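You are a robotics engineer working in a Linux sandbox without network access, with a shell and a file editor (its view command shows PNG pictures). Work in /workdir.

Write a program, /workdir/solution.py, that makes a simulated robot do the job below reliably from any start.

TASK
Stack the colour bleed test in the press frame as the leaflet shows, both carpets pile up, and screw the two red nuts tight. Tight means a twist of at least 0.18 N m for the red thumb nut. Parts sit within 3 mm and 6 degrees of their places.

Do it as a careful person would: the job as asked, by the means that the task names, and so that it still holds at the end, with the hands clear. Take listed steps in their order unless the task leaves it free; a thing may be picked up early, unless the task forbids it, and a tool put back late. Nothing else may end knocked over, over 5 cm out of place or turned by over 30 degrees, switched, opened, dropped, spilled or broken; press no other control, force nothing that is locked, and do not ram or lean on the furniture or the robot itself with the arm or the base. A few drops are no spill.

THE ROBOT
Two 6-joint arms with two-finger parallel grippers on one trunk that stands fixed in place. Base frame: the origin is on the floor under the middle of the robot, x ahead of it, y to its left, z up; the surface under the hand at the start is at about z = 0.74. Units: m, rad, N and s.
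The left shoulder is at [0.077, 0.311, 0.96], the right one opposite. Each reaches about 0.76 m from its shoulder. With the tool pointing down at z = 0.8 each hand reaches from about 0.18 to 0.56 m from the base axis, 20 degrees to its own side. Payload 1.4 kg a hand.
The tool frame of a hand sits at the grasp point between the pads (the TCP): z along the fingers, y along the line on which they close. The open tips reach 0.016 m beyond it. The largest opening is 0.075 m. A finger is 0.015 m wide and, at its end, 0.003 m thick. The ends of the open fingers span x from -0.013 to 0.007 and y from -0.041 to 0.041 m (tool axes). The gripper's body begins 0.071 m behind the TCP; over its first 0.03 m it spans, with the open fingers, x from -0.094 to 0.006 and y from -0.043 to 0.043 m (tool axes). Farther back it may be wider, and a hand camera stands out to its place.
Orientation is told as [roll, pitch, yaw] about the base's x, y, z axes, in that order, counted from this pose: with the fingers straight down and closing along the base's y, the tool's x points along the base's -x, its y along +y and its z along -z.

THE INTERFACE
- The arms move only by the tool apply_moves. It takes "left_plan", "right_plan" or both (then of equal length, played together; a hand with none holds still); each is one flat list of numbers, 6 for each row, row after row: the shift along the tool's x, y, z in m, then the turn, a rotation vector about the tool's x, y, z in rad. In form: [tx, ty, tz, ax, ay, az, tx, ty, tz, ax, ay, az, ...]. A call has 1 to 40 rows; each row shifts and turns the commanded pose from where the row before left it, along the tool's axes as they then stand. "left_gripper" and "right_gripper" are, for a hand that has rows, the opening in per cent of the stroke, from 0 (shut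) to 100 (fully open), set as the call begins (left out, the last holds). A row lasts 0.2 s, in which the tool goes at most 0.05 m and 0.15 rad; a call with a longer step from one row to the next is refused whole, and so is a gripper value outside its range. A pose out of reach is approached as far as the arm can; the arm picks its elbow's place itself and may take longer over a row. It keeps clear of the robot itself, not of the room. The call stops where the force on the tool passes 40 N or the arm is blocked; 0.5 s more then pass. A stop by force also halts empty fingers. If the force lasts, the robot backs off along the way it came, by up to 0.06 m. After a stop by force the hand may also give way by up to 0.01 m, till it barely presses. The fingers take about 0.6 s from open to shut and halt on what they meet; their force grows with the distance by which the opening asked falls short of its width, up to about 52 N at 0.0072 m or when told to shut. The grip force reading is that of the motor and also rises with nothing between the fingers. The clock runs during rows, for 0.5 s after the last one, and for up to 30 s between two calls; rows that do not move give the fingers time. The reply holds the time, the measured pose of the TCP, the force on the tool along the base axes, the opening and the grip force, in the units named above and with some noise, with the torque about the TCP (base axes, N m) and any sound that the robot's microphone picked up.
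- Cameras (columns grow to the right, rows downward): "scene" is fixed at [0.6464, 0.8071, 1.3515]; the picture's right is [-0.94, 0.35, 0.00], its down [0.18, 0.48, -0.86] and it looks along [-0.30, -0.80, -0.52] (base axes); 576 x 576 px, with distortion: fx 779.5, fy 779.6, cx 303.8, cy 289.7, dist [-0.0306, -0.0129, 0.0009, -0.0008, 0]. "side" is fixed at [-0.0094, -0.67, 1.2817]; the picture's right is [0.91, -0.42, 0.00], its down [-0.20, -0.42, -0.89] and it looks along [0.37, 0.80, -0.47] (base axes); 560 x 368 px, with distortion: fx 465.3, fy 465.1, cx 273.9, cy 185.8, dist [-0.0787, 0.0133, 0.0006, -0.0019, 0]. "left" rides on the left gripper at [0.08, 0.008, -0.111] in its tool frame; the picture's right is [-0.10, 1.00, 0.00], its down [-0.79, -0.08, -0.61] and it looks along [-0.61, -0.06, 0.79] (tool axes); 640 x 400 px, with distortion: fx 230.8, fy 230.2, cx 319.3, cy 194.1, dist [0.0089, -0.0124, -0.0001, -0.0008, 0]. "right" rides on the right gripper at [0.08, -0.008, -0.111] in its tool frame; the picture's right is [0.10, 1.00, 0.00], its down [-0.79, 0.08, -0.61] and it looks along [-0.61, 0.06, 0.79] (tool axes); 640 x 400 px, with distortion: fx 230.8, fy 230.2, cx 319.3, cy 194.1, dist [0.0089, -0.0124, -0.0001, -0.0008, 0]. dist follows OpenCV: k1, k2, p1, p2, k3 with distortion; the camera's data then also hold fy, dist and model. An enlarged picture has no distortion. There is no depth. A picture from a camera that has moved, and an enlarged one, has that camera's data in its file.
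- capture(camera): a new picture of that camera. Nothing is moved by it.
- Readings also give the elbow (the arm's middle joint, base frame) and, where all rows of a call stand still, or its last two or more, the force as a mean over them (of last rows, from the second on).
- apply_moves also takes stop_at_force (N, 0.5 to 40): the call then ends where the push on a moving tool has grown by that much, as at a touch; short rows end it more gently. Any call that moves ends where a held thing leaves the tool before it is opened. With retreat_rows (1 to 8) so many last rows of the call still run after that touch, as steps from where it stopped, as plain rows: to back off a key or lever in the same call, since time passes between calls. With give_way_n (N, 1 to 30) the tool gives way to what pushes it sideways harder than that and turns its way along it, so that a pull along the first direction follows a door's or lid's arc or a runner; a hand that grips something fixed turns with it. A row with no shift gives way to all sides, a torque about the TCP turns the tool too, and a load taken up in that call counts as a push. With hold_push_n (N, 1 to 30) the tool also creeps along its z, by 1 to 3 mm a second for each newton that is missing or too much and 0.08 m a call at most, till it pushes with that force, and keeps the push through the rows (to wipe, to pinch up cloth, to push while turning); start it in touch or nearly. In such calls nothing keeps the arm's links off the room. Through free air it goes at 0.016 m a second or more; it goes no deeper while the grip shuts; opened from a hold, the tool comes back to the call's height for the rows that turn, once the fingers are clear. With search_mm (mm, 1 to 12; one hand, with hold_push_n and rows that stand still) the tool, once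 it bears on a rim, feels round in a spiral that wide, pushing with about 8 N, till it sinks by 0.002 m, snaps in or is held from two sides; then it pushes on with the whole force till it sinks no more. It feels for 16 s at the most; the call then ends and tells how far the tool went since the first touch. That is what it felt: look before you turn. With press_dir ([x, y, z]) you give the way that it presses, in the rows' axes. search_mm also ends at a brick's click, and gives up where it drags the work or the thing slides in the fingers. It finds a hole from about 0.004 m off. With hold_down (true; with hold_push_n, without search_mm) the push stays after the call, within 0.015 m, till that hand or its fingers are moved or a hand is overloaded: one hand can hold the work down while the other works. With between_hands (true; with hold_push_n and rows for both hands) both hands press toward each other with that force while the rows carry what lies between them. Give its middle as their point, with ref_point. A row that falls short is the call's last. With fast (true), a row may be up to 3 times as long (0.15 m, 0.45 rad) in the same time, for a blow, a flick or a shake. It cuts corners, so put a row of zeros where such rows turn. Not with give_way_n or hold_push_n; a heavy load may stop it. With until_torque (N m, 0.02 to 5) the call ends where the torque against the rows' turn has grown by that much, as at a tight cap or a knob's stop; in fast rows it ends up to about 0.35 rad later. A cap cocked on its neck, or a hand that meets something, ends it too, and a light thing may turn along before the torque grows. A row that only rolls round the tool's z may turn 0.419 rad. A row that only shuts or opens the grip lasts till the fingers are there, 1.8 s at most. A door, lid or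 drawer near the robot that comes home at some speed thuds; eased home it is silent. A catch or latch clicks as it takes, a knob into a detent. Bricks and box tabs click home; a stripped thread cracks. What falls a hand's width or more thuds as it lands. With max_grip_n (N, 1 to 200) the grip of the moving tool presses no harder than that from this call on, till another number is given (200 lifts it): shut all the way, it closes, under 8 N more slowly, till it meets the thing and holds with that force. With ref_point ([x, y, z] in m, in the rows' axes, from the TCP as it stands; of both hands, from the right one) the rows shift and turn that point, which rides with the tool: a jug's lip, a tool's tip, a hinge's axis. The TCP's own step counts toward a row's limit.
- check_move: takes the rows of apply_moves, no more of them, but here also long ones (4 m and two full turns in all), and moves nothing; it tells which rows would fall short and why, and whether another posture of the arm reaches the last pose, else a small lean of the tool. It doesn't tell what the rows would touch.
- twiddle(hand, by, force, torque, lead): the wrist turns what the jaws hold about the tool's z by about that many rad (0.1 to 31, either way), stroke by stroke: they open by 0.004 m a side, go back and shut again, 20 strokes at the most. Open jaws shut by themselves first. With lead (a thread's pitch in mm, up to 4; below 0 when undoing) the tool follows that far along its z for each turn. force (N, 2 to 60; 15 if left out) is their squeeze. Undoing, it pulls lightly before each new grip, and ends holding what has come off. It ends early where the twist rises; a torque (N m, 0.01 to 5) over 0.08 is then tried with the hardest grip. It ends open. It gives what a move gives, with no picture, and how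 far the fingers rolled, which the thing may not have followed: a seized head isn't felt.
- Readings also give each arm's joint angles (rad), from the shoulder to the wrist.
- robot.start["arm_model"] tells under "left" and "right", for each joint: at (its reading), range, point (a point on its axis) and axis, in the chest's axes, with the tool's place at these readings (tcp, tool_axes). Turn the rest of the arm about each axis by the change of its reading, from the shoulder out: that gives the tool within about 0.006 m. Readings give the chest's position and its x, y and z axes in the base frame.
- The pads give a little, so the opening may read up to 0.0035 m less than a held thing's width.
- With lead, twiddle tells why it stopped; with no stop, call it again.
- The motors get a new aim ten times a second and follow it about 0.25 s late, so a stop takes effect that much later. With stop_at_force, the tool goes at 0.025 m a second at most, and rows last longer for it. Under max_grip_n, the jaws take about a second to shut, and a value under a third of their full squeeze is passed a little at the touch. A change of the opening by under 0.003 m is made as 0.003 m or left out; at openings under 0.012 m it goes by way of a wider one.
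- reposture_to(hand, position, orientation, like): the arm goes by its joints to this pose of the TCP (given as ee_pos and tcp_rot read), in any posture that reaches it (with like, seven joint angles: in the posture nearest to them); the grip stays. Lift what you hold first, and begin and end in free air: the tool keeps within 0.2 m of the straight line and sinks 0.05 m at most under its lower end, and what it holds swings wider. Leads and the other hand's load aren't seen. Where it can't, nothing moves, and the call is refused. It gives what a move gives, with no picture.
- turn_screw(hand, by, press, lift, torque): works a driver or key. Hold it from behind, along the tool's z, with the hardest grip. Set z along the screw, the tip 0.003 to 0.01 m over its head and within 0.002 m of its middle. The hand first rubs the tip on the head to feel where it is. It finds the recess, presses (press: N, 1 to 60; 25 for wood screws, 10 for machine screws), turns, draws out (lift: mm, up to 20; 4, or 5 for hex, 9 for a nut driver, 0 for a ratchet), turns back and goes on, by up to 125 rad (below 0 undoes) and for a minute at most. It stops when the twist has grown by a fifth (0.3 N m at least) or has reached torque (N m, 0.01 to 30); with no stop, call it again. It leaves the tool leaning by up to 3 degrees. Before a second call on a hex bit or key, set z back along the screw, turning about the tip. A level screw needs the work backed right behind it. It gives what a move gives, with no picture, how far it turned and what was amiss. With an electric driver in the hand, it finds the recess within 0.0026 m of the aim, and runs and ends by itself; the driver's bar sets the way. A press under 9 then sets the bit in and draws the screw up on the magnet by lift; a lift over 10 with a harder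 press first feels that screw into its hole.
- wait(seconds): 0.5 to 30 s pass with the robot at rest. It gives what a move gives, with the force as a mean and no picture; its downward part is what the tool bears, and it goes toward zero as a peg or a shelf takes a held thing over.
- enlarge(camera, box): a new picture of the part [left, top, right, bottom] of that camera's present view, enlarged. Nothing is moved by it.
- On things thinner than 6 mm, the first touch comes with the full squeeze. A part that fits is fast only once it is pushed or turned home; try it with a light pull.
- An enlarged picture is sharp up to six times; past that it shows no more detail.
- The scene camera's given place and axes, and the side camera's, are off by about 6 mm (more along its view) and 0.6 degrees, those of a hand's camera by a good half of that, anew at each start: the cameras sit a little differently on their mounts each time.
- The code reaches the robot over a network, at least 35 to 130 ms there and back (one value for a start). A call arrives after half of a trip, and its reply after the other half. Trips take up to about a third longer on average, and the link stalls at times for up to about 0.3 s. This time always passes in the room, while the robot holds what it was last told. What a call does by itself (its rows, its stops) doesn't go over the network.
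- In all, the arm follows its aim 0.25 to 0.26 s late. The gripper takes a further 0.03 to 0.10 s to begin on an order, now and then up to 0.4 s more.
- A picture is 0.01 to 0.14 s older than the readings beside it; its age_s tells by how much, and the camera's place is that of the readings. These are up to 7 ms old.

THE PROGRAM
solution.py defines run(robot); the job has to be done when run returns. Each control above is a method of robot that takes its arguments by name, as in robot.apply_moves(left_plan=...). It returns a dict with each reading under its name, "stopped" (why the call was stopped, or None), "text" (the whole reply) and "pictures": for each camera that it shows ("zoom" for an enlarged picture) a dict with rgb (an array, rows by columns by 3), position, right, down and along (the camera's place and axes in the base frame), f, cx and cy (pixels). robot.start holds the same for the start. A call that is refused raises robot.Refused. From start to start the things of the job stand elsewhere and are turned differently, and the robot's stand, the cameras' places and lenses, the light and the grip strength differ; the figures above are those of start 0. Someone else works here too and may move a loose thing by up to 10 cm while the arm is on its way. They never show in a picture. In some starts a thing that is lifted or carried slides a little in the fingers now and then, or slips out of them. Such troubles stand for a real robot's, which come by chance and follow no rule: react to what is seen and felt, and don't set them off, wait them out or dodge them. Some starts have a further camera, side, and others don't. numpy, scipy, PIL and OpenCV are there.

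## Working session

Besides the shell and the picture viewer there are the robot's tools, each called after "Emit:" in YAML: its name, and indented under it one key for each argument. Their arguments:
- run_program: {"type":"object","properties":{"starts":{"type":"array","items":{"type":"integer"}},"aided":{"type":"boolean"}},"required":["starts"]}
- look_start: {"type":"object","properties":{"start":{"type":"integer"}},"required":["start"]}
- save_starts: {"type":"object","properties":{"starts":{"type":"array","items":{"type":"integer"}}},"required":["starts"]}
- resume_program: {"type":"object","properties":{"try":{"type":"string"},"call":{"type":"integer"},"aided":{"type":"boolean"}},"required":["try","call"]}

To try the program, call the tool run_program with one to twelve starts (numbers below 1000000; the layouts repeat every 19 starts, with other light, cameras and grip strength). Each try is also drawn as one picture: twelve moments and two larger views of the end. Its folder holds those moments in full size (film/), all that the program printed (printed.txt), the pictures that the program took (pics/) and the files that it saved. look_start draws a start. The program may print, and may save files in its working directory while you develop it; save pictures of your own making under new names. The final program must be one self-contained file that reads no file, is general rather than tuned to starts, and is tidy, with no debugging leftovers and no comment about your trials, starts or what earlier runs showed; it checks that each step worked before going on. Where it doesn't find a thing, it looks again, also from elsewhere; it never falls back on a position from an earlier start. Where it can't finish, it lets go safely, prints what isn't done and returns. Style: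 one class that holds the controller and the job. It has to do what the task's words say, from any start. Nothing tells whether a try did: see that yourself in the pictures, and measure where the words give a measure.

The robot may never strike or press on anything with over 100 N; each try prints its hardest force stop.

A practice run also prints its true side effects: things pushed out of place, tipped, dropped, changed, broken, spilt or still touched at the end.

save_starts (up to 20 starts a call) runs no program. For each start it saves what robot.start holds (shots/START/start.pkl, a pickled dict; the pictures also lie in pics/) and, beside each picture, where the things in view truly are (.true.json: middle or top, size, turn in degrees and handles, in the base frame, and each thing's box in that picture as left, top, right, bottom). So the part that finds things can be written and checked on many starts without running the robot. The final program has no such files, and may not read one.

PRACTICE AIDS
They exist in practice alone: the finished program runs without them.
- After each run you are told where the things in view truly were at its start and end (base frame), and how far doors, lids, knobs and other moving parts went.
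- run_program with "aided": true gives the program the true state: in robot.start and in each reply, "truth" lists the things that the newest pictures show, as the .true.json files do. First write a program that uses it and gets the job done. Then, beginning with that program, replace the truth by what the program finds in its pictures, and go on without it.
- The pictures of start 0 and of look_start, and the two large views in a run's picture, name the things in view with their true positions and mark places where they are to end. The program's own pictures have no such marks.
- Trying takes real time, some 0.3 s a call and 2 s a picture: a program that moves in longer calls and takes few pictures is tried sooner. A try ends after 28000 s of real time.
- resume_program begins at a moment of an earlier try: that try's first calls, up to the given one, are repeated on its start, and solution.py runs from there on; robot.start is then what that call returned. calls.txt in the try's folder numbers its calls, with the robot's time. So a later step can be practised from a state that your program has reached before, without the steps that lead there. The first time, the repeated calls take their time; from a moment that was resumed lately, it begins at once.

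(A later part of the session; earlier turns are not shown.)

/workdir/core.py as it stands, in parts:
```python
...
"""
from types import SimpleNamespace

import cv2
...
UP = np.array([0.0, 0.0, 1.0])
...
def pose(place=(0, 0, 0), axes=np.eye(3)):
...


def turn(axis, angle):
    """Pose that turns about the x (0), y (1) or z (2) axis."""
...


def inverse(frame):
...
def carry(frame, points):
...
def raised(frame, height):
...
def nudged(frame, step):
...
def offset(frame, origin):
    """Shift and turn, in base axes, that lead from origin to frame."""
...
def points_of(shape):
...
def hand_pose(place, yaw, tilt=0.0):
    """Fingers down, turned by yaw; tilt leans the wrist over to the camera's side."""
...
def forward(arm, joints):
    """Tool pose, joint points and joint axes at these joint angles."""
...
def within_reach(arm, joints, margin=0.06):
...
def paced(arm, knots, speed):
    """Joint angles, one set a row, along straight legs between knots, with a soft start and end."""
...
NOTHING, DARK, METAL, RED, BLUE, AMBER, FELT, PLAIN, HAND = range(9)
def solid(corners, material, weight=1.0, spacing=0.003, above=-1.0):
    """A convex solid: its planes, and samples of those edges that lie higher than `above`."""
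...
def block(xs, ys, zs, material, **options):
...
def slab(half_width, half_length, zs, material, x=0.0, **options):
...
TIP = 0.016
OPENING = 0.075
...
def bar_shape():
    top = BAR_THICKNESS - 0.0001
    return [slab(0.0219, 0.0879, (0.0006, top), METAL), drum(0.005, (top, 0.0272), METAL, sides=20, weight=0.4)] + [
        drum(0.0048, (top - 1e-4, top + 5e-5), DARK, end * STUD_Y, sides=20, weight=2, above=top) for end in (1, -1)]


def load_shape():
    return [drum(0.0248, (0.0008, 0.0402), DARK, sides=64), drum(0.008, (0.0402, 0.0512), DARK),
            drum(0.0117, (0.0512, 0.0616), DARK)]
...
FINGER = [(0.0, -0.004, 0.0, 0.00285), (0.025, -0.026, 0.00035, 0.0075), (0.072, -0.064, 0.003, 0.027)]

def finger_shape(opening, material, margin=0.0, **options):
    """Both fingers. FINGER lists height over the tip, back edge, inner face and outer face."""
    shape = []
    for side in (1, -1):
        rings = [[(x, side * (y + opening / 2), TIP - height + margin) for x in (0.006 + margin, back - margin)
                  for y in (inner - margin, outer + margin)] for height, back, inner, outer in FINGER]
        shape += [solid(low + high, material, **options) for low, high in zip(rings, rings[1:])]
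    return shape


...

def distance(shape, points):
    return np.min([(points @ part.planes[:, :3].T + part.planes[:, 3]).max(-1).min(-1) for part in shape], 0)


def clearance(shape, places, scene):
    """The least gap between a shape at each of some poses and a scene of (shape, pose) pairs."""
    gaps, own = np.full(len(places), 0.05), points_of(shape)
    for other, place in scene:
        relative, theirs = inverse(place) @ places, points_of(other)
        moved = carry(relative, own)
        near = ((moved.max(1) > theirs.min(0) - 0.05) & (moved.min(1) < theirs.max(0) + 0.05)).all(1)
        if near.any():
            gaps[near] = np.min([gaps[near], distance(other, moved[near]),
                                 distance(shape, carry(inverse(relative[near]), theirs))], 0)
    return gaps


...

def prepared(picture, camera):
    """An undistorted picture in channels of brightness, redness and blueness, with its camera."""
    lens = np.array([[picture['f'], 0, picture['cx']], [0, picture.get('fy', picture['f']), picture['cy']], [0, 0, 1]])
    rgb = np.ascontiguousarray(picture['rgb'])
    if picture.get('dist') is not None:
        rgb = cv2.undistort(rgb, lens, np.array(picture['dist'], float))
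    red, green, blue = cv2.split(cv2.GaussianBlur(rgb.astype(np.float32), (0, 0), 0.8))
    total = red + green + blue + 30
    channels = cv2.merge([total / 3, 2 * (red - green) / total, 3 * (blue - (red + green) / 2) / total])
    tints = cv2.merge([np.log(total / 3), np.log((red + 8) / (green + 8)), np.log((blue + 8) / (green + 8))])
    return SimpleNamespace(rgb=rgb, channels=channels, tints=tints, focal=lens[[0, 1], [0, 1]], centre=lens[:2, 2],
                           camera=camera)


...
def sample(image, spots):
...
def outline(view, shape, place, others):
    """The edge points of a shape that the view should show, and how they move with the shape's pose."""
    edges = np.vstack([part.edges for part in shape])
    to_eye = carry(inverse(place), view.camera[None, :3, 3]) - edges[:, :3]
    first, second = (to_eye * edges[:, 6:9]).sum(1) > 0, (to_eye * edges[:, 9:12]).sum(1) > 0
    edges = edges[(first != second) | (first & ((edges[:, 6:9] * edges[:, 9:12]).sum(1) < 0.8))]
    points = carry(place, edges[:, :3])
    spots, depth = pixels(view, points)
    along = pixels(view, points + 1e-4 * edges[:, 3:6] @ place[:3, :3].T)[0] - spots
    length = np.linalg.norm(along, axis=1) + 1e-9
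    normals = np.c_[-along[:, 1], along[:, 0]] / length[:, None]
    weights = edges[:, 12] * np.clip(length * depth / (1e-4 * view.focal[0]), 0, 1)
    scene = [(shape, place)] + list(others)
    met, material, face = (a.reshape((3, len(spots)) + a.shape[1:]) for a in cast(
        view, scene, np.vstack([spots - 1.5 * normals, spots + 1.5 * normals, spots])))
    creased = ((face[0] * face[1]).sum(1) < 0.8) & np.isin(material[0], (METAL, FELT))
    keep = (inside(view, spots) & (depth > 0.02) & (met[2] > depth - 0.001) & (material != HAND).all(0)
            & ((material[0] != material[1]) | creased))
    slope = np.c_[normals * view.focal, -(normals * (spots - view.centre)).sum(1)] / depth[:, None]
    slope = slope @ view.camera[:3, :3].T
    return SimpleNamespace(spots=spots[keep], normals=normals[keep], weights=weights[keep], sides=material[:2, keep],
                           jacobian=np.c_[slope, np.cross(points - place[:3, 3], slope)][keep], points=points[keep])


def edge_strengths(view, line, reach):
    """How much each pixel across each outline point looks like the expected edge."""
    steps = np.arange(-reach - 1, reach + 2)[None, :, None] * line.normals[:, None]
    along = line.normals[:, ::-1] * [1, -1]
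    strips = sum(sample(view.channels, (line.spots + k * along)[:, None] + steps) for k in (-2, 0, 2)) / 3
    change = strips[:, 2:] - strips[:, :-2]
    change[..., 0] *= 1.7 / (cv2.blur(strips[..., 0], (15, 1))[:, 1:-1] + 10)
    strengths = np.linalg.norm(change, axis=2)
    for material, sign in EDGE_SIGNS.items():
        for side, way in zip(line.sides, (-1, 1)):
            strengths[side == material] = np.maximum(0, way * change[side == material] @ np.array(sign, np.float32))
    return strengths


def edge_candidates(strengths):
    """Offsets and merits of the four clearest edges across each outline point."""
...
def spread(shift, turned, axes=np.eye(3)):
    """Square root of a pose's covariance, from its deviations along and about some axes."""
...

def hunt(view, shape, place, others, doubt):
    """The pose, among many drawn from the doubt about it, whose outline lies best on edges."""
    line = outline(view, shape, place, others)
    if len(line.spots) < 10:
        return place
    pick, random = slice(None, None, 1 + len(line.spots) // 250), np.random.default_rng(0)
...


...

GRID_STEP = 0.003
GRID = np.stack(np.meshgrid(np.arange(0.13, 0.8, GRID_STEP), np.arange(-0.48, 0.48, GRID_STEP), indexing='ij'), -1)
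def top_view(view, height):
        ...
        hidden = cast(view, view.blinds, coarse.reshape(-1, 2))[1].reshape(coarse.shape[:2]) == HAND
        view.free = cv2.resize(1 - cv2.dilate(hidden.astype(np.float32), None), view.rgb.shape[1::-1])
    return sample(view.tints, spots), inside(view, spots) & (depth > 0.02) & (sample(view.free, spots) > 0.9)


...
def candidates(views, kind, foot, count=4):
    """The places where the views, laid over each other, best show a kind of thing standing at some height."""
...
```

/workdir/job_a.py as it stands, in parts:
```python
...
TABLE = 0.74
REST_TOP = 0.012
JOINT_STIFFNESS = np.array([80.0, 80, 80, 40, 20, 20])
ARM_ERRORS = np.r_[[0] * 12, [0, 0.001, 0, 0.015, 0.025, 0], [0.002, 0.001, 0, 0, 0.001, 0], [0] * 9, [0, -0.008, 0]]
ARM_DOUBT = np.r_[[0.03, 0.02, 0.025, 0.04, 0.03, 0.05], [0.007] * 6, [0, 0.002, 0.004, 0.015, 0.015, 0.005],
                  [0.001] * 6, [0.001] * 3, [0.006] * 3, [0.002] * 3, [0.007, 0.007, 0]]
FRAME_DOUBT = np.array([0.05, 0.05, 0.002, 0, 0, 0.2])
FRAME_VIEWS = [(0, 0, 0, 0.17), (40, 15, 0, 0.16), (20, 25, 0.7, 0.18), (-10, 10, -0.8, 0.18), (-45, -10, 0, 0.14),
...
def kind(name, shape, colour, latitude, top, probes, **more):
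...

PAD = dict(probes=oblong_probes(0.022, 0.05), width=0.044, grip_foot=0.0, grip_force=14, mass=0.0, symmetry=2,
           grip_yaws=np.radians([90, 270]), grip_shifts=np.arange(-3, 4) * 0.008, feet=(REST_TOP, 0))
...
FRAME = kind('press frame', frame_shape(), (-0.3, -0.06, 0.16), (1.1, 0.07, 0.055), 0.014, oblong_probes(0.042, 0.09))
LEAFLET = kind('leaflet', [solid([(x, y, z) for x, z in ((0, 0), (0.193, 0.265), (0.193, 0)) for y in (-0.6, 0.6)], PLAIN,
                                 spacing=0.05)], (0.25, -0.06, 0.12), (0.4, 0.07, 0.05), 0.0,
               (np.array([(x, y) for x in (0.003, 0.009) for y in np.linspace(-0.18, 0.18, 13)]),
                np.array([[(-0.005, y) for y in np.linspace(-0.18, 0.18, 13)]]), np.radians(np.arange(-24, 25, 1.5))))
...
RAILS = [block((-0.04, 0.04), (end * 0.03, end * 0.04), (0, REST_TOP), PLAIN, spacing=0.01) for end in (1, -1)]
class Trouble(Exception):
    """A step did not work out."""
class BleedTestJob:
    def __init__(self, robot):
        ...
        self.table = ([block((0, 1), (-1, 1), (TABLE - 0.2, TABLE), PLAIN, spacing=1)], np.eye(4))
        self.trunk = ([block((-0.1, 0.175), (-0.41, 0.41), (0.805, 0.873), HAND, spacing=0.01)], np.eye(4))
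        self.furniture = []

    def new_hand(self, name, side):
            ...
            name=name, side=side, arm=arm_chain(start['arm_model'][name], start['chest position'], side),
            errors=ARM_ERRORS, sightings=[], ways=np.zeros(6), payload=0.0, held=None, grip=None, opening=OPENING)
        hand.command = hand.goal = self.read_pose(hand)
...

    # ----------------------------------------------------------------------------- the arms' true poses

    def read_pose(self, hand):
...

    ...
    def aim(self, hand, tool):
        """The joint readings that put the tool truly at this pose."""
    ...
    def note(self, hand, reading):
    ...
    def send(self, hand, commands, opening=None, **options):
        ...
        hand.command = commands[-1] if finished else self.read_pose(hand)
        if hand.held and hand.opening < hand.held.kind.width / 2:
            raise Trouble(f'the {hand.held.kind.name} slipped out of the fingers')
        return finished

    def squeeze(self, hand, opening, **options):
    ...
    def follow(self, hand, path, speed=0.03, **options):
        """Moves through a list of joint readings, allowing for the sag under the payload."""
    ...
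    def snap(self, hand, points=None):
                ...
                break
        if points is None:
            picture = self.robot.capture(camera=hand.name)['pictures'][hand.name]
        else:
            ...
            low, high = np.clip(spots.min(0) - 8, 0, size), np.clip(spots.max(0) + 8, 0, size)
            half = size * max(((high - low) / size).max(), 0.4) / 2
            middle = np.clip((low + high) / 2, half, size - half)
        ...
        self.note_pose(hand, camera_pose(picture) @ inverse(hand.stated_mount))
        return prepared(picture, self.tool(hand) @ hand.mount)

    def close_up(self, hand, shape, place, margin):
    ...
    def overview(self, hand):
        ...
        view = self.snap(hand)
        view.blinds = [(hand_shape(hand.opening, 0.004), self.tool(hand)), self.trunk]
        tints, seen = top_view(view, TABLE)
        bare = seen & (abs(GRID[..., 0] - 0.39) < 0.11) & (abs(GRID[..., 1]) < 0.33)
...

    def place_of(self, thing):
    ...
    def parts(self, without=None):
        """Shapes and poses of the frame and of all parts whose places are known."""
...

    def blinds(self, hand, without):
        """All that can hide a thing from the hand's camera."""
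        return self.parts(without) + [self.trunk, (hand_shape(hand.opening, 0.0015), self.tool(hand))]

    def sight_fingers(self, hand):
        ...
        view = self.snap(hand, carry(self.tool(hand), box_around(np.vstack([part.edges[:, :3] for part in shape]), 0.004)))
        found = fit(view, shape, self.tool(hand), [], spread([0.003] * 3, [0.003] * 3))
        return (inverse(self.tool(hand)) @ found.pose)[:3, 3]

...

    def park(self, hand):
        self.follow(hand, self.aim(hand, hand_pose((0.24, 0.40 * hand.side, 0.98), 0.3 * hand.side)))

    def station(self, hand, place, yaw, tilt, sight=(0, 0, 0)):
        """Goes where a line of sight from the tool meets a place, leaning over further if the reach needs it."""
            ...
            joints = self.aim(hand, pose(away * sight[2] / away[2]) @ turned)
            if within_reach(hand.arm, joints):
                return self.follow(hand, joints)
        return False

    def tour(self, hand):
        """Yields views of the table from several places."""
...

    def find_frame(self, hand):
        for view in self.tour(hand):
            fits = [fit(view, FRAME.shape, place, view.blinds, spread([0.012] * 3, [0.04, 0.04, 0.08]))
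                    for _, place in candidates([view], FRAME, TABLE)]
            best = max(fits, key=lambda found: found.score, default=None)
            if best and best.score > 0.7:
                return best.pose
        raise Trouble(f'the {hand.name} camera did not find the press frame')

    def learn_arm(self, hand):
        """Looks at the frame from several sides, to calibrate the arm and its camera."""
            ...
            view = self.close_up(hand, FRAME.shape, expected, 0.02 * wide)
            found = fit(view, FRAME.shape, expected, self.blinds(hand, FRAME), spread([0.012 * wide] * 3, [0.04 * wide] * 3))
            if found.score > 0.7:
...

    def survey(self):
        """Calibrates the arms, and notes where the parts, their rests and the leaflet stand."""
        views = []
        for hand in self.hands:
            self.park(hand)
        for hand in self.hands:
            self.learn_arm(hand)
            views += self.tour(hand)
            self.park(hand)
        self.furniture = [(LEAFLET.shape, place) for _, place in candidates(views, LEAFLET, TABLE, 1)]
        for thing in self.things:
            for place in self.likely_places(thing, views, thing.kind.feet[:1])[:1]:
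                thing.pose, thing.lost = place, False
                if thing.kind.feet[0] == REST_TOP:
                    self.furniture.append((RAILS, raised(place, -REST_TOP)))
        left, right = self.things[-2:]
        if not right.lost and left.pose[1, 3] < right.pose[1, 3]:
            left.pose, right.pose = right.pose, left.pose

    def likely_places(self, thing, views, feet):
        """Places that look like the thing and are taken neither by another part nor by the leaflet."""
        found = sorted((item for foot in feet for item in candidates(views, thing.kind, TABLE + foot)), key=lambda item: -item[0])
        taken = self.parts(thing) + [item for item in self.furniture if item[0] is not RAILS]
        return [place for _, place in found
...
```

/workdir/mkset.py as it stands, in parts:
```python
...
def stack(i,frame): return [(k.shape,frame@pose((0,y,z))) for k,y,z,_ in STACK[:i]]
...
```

```bash
cd /workdir; mkdir -p old/v1; cp core.py job_*.py devbase.py old/v1/
python - <<'E'
s=open('core.py').read()
s=s.replace("from types import SimpleNamespace\n","from functools import lru_cache\nfrom types import SimpleNamespace\n")
a=s.index('def finger_shape'); b=s.index('def distance(')
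s=s[:a]+'''def finger_shape(opening, material, margin=0.0, cut=0.0, **options):
    """Both fingers, cut short by some length. FINGER lists height over the tip, back edge, inner face and outer face."""
    shape = []
    for side in (1, -1):
        rings = [[(x, side * (y + opening / 2), TIP - max(height, cut) + margin) for x in (0.006 + margin, back - margin)
                  for y in (inner - margin, outer + margin)] for height, back, inner, outer in FINGER]
        shape += [solid(low + high, material, **options) for low, high in zip(rings, rings[1:])]
    return shape


@lru_cache(maxsize=64)
def hand_shape(opening, margin=0.0, cut=0.0):
    return finger_shape(opening, HAND, margin, cut, spacing=0.004) + [
        slab(0.035 + margin, opening / 2 + 0.026, (-0.072, -0.056), HAND, x=-0.029, spacing=0.008),
        slab(0.05 + margin, 0.044, (-0.2, -0.071), HAND, x=-0.044, spacing=0.015),
        block((0, 0.097), (-0.021, 0.021), (-0.128, -0.098), HAND, spacing=0.008)]


def finger_tips(opening):
    return np.array([(x, y, TIP) for x in (0.006, FINGER[0][1]) for y in (opening / 2, -opening / 2)])


'''+s[b:]
s=s.replace('''def prepared(picture, camera):
    """An undistorted picture in channels of brightness, redness and blueness, with its camera."""''','''def prepared(picture, camera, blinds):
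    """An undistorted picture in channels of brightness, redness and blueness, with its camera and the robot's parts."""''')
s=s.replace("                           camera=camera)","                           camera=camera, blinds=blinds)")
s=s.replace("scene = [(shape, place)] + list(others)","scene = [(shape, place)] + others + view.blinds")
s=s.replace('''    return SimpleNamespace(spots=spots[keep], normals=normals[keep], weights=weights[keep], sides=material[:2, keep],
                           jacobian=np.c_[slope, np.cross(points - place[:3, 3], slope)][keep], points=points[keep])
''','''    return SimpleNamespace(view=view, spots=spots[keep], normals=normals[keep], sides=material[:2, keep],
                           weights=weights[keep], slopes=np.c_[slope, np.cross(points - place[:3, 3], slope)][keep])


def outlines(views, shape, place, others):
    """The outlines in those views that show a shape, with all their points' slopes and weights."""
    lines = [line for line in (outline(view, shape, place, others) for view in views) if len(line.spots) >= 10]
    return (lines, np.vstack([np.zeros((0, 6))] + [line.slopes for line in lines]),
            np.concatenate([[]] + [line.weights + 1e-9 for line in lines]))
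''')
s=s.replace("def edge_strengths(view, line, reach):","def edge_strengths(line, reach):").replace("sample(view.channels, (line.spots","sample(line.view.channels, (line.spots")
a=s.index('def hunt('); b=s.index('GRID_STEP = ')
s=s[:a]+'''def hunt(views, shape, place, others, doubt):
    """The pose, among many drawn from the doubt about it, whose outline lies best on edges."""
    lines, slopes, weights = outlines(views, shape, place, others)
    if not lines:
        return place
    pick, random = slice(None, None, 1 + len(weights) // 300), np.random.default_rng(0)
    slopes = slopes[pick] @ doubt
    reach = int(np.clip(3 * np.linalg.norm(slopes, axis=1).max(), 5, 150))
    strengths = np.vstack([edge_strengths(line, reach) for line in lines])[pick]
    strengths = strengths / (strengths + 0.15)
    best = np.zeros((1, 6))
    for width, keep in zip(np.geomspace(1.1, 0.06, 6), (100, 60, 40, 20, 10, 1)):
        tries = np.vstack([best, best[random.integers(len(best), size=3000)] + random.normal(0, width, (3000, 6))])
        slack = 1 + 2 * int(width * reach / 15)
        widened = cv2.blur(maximum_filter1d(strengths, slack, axis=1), (slack + 2, 1))
        found = np.take_along_axis(widened, np.clip((slopes @ tries.T).round().astype(int) + reach, 0, 2 * reach), 1)
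        best = tries[np.argsort(0.003 * (tries ** 2).sum(1) - np.average(found, 0, weights[pick]))[:keep]]
    return nudged(place, doubt @ best[0])


def fit(views, shape, guess, others, doubt):
    """Fits a shape's pose to some views. The score is the share of its outline found on edges."""
    place = hunt(views, shape, guess, others, doubt)
    if np.linalg.norm(offset(place, guess) * [1, 1, 1, 0.05, 0.05, 0.05]) > 0.004:
        place = hunt(views, shape, place, others, doubt / 3)
    prior = np.linalg.inv(doubt @ doubt.T)
    for reach in (7, 4, 2.5):
        lines, slopes, weights = outlines(views, shape, place, others)
        if not lines:
            return SimpleNamespace(pose=guess, score=0.0, information=np.zeros((6, 6)))
        offsets, merits = edge_candidates(np.vstack([edge_strengths(line, int(1.5 * reach) + 2) for line in lines]))
        step, drift = np.zeros(6), offset(place, guess)
        for width in np.geomspace(0.7 * reach, 0.35 * reach, 6):
            odds = merits * np.exp(-0.5 * ((offsets - (slopes @ step)[:, None]) / width) ** 2)
            support = odds.sum(1) / (odds.sum(1) + 0.1)
            aims = (odds * offsets).sum(1) / (odds.sum(1) + 1e-12)
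            pull = slopes.T * weights * support * 0.2 / width ** 2
            information = pull @ slopes
            step = np.linalg.solve(information + prior, pull @ aims - prior @ drift)
        place = nudged(place, step)
    return SimpleNamespace(pose=place, score=np.average(support, weights=weights), information=information)


def best_of(fits):
    return max(fits, key=lambda found: found.score, default=SimpleNamespace(score=0.0))


'''+s[b:]
s=s.replace("cv2.dilate(hidden.astype(np.float32), None)","cv2.dilate(hidden.astype(np.float32), None, iterations=2)")
open('core.py','w').write(s)

s=open('job_a.py').read()
s=s.replace("width=0.044, grip_foot=0.0, grip_force=14","width=0.044, grip_foot=0.001, grip_force=14")
s=s.replace("REST_TOP = 0.012\n","REST_TOP = 0.012\nWRIST_RADIUS = 0.07\n")
s=s.replace("FRAME_DOUBT = np","FRAME_DOUBT = np")
s=s.replace('''        self.trunk = ([block((-0.1, 0.175), (-0.41, 0.41), (0.805, 0.873), HAND, spacing=0.01)], np.eye(4))
        self.furniture = []''','''        self.trunk = ([block((-0.1, 0.145), (-0.41, 0.41), (0.793, 0.858), HAND, spacing=0.01)], np.eye(4))
        self.leaflet, self.rails = [], []''')
s=s.replace("held=None, grip=None, opening=OPENING)","held=None, grip=None, opening=OPENING,\n            parked=False)")
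s=s.replace('''    # ----------------------------------------------------------------------------- the arms' true poses
''','''    def other(self, hand):
        return self.hands[hand is self.hands[0]]

    # ----------------------------------------------------------------------------- the arms' true poses
''')
s=s.replace('''        if hand.held and hand.opening < hand.held.kind.width / 2:
            raise Trouble(f'the {hand.held.kind.name} slipped out of the fingers')
        return finished
''','''        hand.parked = False
        if 'left the tool' in (self.reading['stopped'] or ''):
            self.note(hand, self.robot.wait(seconds=1.5))
        self.check_held(hand)
        return finished

    def check_held(self, hand):
        if hand.held and hand.opening < 0.7 * hand.held.kind.width:
            raise Trouble(f'the {self.forget_held(hand).kind.name} slipped out of the fingers')

    def forget_held(self, hand):
        thing = hand.held
        thing.pose, thing.shape, hand.held, hand.payload = self.place_of(thing), thing.kind.shape, None, 0.0
        return thing
''')
s=s.replace('''                break
        if points is None:''','''                break
        self.check_held(hand)
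        if points is None:''')
s=s.replace("half = size * max(((high - low) / size).max(), 0.4) / 2","half = size * max(((high - low) / size).max(), 0.3) / 2")
s=s.replace('''        return prepared(picture, self.tool(hand) @ hand.mount)
''','''        return prepared(picture, self.tool(hand) @ hand.mount, self.blinds())
''')
s=s.replace("        view.blinds = [(hand_shape(hand.opening, 0.004), self.tool(hand)), self.trunk]\n","")
s=s.replace('''    def blinds(self, hand, without):
        """All that can hide a thing from the hand's camera."""
        return self.parts(without) + [self.trunk, (hand_shape(hand.opening, 0.0015), self.tool(hand))]
''','''    def blinds(self):
        """The parts of the robot that can hide things from a camera."""
        return [self.trunk] + [(hand_shape(hand.opening, 0.0015), self.tool(hand)) for hand in self.hands if not hand.parked]
''')
s=s.replace('''        found = fit(view, shape, self.tool(hand), [], spread([0.003] * 3, [0.003] * 3))''','''        view.blinds = []
        found = fit([view], shape, self.tool(hand), [], spread([0.003] * 3, [0.003] * 3))''')
a=s.index('    def park(self'); b=s.index('    def station(')
s=s[:a]+s[b:]
s=s.replace('''            if within_reach(hand.arm, joints):
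                return self.follow(hand, joints)
        return False
''','''            if within_reach(hand.arm, joints) and self.room(hand, joints[None], hand_shape(OPENING), self.obstacles()) > 0.015:
                self.travel(hand, self.tool(hand, joints), opening=OPENING)
                return True
        return False
''')
a=s.index('    def find_frame('); b=s.index('    def learn_arm(')
s=s[:a]+'''    def find_frame(self, hand):
        for view in self.tour(hand):
            best = best_of(fit([view], FRAME.shape, place, [], spread([0.012] * 3, [0.04, 0.04, 0.08]))
                           for _, place in candidates([view], FRAME, TABLE))
            if best.score > 0.7:
                return best.pose
        raise Trouble(f'the {hand.name} camera did not find the press frame')

'''+s[b:]
s=s.replace("found = fit(view, FRAME.shape, expected, self.blinds(hand, FRAME), spread(","found = fit([view], FRAME.shape, expected, [], spread(")
a=s.index('    def survey('); 
s=s[:a]+'''    def survey(self):
        """Calibrates the arms, and notes where the parts, their rests and the leaflet stand."""
        views = []
        for hand in self.hands:
            self.learn_arm(hand)
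            views += self.tour(hand)
            self.leaflet = [(LEAFLET.shape, place) for _, place in candidates(views, LEAFLET, TABLE, 1)]
        for thing in self.things:
            for place in self.likely_places(thing, views, thing.kind.feet[:1])[:1]:
                thing.pose, thing.lost = place, False
                if thing.kind.feet[0] == REST_TOP:
                    self.rails.append((RAILS, raised(place, -REST_TOP)))
        left, right = self.things[-2:]
        if not right.lost and left.pose[1, 3] < right.pose[1, 3]:
            left.pose, right.pose = right.pose, left.pose

    def likely_places(self, thing, views, feet):
        """Places that look like the thing and are taken neither by another part nor by the leaflet."""
        found = sorted((item for foot in feet for item in candidates(views, thing.kind, TABLE + foot)), key=lambda item: -item[0])
        taken = self.parts(thing) + self.leaflet
        return [place for _, place in found
                if all(distance(shape, carry(inverse(other), raised(place, 0.003)[None, :3, 3])) > 0.005 for shape, other in taken)]
'''
open('job_a.py','w').write(s)
E
cat > job_b.py <<'E'

    # ---------------------------------------------------------------------------------------- planning

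    def obstacles(self, without=None):
        return self.parts(without) + self.leaflet + self.rails + [self.table]

    def arm_of(self, hand):
        """A hand with its wrist and forearm, as obstacles for the other hand."""
        elbow, wrist, swivel = forward(hand.arm, hand.joints)[1][2:5]
        return [(hand_shape(hand.opening), self.tool(hand))] + [
            (LINK, pose(place)) for place in [*np.linspace(elbow, wrist, 3), swivel]]

    def room(self, hand, joints, shape, scene):
        """The least gap from a hand's shape and its wrist to a scene and to the trunk, for each of some postures."""
        read, points, _ = forward(hand.arm, joints)
        wrist = [distance(other, carry(inverse(place), points[:, 2:])) - WRIST_RADIUS for other, place in scene]
        trunk = clearance(shape, read, [self.trunk], 0.07) - 0.016
        return np.min([clearance(shape, self.tool(hand, joints), scene), trunk, *wrist], 0)

    def strain(self, hand, tools, opening, thing, rise):
        """How awkward each tool pose, and rising from it, is for reach and for room; infinite where it cannot be done."""
        flat = tools.reshape(-1, 4, 4)
        joints = self.aim(hand, np.stack([flat, raised(flat, rise)]))
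        able = within_reach(hand.arm, joints, 0.03).all(0)
        slack = np.minimum(joints - hand.arm.limits[:, 0], hand.arm.limits[:, 1] - joints).min(-1)
        slack = np.minimum(slack, joints[..., 2] - 0.42).min(0)
        gaps = np.zeros(len(flat))
        if able.any():
            gaps[able] = self.room(hand, joints[0, able], hand_shape(opening, cut=0.011), self.obstacles(thing))
            gaps[able] = np.minimum(gaps[able], self.room(hand, joints[1, able], hand_shape(opening), []))
        cost = 0.06 / np.clip(slack, 0.01, 0.4) + 0.006 / np.clip(gaps, 0.001, 0.015)
        return np.where(able & (gaps > 0.002), cost, np.inf).reshape(tools.shape[:-2])

    def grasps(self, thing, source, rolls):
        """Tool poses about a thing, by yaw along the first axis, and how unusual each is.

        From a rest the finger tips reach below the thing, so that it cannot slide out of them.
        """
        part = thing.kind
        on_rest = clearance(thing.shape, raised(source, -0.004)[None], self.rails) < 0
        yaws, tilts, shifts, rolls = np.meshgrid(part.grip_yaws, np.radians(np.arange(-20, 46, 5)), part.grip_shifts,
                                                 np.radians(rolls if on_rest else [0]), indexing='ij')
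        feet = (-0.0025 if on_rest else part.grip_foot) + np.maximum(0.006 * np.sin(tilts), -0.004 * np.sin(tilts))
        tips = pose(np.stack([shifts, 0 * shifts, feet], -1)) @ turn(0, rolls) @ hand_pose((0, 0, 0), 0.0, tilts)
        return turn(2, yaws) @ tips @ pose((-0.001, 0, -TIP)), (tilts - 0.3) ** 2 + (shifts / 0.03) ** 2 + (rolls / 0.2) ** 2

    def plan(self, thing, source, target, entry, rolls=(0,)):
        """The easiest hand and grasp that take a thing from one pose to another, or None.

        A symmetric thing may arrive in several ways; `spin` tells which.
        """
        part, plans = thing.kind, []
        grasps, habit = self.grasps(thing, source, rolls)
        for hand in self.hands:
            taking = habit + self.strain(hand, source @ grasps, min(part.width + 0.02, OPENING), thing, part.hover)
            if np.isinf(taking).all():
                continue
            leaving = self.strain(hand, raised(target @ grasps, 0.003), part.width + 0.014, thing, entry + 0.022)
            for k in range(part.symmetry):
                spin = turn(2, 2 * np.pi * k / part.symmetry)
                cost = taking + np.roll(leaving, -k * len(grasps) // part.symmetry, 0) + 0.15 * abs(offset(target @ spin, source)[5])
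                best = np.unravel_index(cost.argmin(), cost.shape)
                plans.append(SimpleNamespace(cost=cost[best], hand=hand, grasp=grasps[best], spin=spin))
        return min((plan for plan in plans if np.isfinite(plan.cost)), key=lambda plan: plan.cost, default=None)

    def free_spots(self, thing, near):
        """Poses on the table with room round them, the nearest to some pose first."""
        x, y, yaw = np.meshgrid(np.arange(0.26, 0.52, 0.02), np.arange(-0.3, 0.31, 0.02), np.arange(8) * np.pi / 4)
        spots = pose(np.stack([x, y, np.full(x.shape, TABLE)], -1).reshape(-1, 3)) @ turn(2, yaw.ravel())
        spots = spots[clearance(thing.shape, spots, self.parts(thing) + self.leaflet + self.rails) > 0.025]
        return spots[np.argsort(np.linalg.norm(offset(spots, near) * [1, 1, 0, 0, 0, 0.05], axis=1))]

    def route(self, hand, goal):
        """Joint readings that lead to a pose by two waypoints, with the hand and what it holds kept clear.

        Plain arches are tried first, the lowest first; then the waypoints are moved about at random.
        """
        ends, random = np.array([self.tool(hand), goal]), np.random.default_rng(0)
        scene = self.obstacles(hand.held) + self.arm_of(self.other(hand))
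        limits = np.maximum(hand.arm.limits + [0.02, -0.02], [[-9], [-9], [0.45], [-9], [-9], [-9]])
        best = SimpleNamespace(lack=np.inf)
        for trial in range(70):
            if trial < 8:
                shifts = np.outer(np.maximum(0, ends[:, 2, 3].min() + 0.025 * trial - ends[:, 2, 3]), UP)
            else:
                shifts = random.normal(best.shifts, 0.02) if trial % 2 else random.normal(0.07 * UP, 0.04, (2, 3))
            knots = np.clip(self.aim(hand, np.array([ends[0], *pose(shifts) @ ends, goal])), *limits.T)
            joints = np.vstack([knots[:1], paced(hand.arm, knots, 0.015)])
            tools, gaps = self.tool(hand, joints), self.room(hand, joints, hand_shape(hand.opening), scene)
            if hand.held:
                gaps = np.minimum(gaps, clearance(hand.held.shape, tools @ hand.grip, scene + [self.trunk]))
            away = np.linalg.norm(tools[:, None, :2, 3] - ends[:, :2, 3], axis=2)
            wanted = np.minimum(0.02 if hand.held else 0.03, (gaps[[0, -1]] - 0.004 + 0.2 * away).min(1))
            lacks = np.maximum(0, wanted - gaps) / (np.maximum(gaps, 0) + 0.005)
            if lacks.sum() < best.lack:
                best = SimpleNamespace(lack=lacks.sum(), worst=lacks.max(), shifts=shifts, knots=knots)
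            if best.lack < 0.002 * trial ** 1.5 + 0.01:
                break
        if best.worst > 2:
            raise Trouble(f'the {hand.name} hand has no clear way')
        return best.knots[1:]

    def move(self, hand, goal, **options):
        self.follow(hand, self.route(hand, goal), **options)
        if np.linalg.norm(offset(self.tool(hand), goal)[:3]) > 0.025:
            raise Trouble(f'the {hand.name} hand was stopped on its way')

    def park(self, hand):
        if not hand.parked:
            self.move(hand, hand_pose((0.24, 0.40 * hand.side, 0.98), 0.3 * hand.side))
            hand.parked = True

    def travel(self, hand, goal, **options):
        """Goes to a pose in free air, with the other hand out of the way."""
        self.park(self.other(hand))
        self.move(hand, goal, **options)

    def post_witness(self, hand, thing, place):
        """Brings the other hand's camera to where it best shows how far a thing is from this hand's camera."""
        witness, scene = self.other(hand), self.obstacles() + self.arm_of(hand)
        bearing, span, aside, tilt = (a.ravel() for a in np.meshgrid(
            np.radians(np.arange(60, 181, 20)) * witness.side, (0.2, 0.25, 0.3), (-0.7, 0, 0.7), np.radians([20, 40])))
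        eyes = np.c_[place[:2, 3] + span[:, None] * np.c_[np.cos(bearing), np.sin(bearing)], place[2, 3] + 0.05 + 0.45 * span]
        tools = hand_pose(eyes, bearing + np.pi + aside, tilt) @ pose(-witness.mount[:3, 3])
        joints = self.aim(witness, tools)
        able = within_reach(witness.arm, joints) & (self.room(witness, joints, hand_shape(OPENING), scene) > 0.04)
        sight, merits = (place - self.tool(hand) @ hand.mount)[:3, 3], []
        view = prepared(self.robot.start['pictures'][witness.name], None, None)
        for tool in tools[able]:
            view.camera, view.blinds = tool @ witness.mount, self.blinds() + [(hand_shape(OPENING, 0.01), tool)]
            _, slopes, weights = outlines([view], thing.shape, place, self.parts(thing))
            merits.append(weights @ (slopes[:, :3] @ sight) ** 2 * outlines([view], FRAME.shape, self.frame, [])[2].sum())
        if merits:
            self.move(witness, tools[able][np.argmax(merits)], opening=OPENING)
E
python - <<'E'
s=open('/workdir/core.py').read()
s=s.replace('''def clearance(shape, places, scene):
    """The least gap between a shape at each of some poses and a scene of (shape, pose) pairs."""
    gaps, own = np.full(len(places), 0.05), points_of(shape)''','''def clearance(shape, places, scene, most=0.05):
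    """The least gap between a shape at each of some poses and a scene of (shape, pose) pairs."""
    gaps, own = np.full(len(places), most), points_of(shape)''').replace("theirs.min(0) - 0.05) & (moved.min(1) < theirs.max(0) + 0.05)","theirs.min(0) - most) & (moved.min(1) < theirs.max(0) + most)")
open('/workdir/core.py','w').write(s)
s=open('/workdir/job_a.py').read()
s=s.replace("for end in (1, -1)]\n\n\nclass Trouble","for end in (1, -1)]\nLINK = [slab(0.05, 0.05, (-0.05, 0.05), HAND, spacing=0.05)]\n\n\nclass Trouble")
open('/workdir/job_a.py','w').write(s)
E
```

```text
(no output)
```

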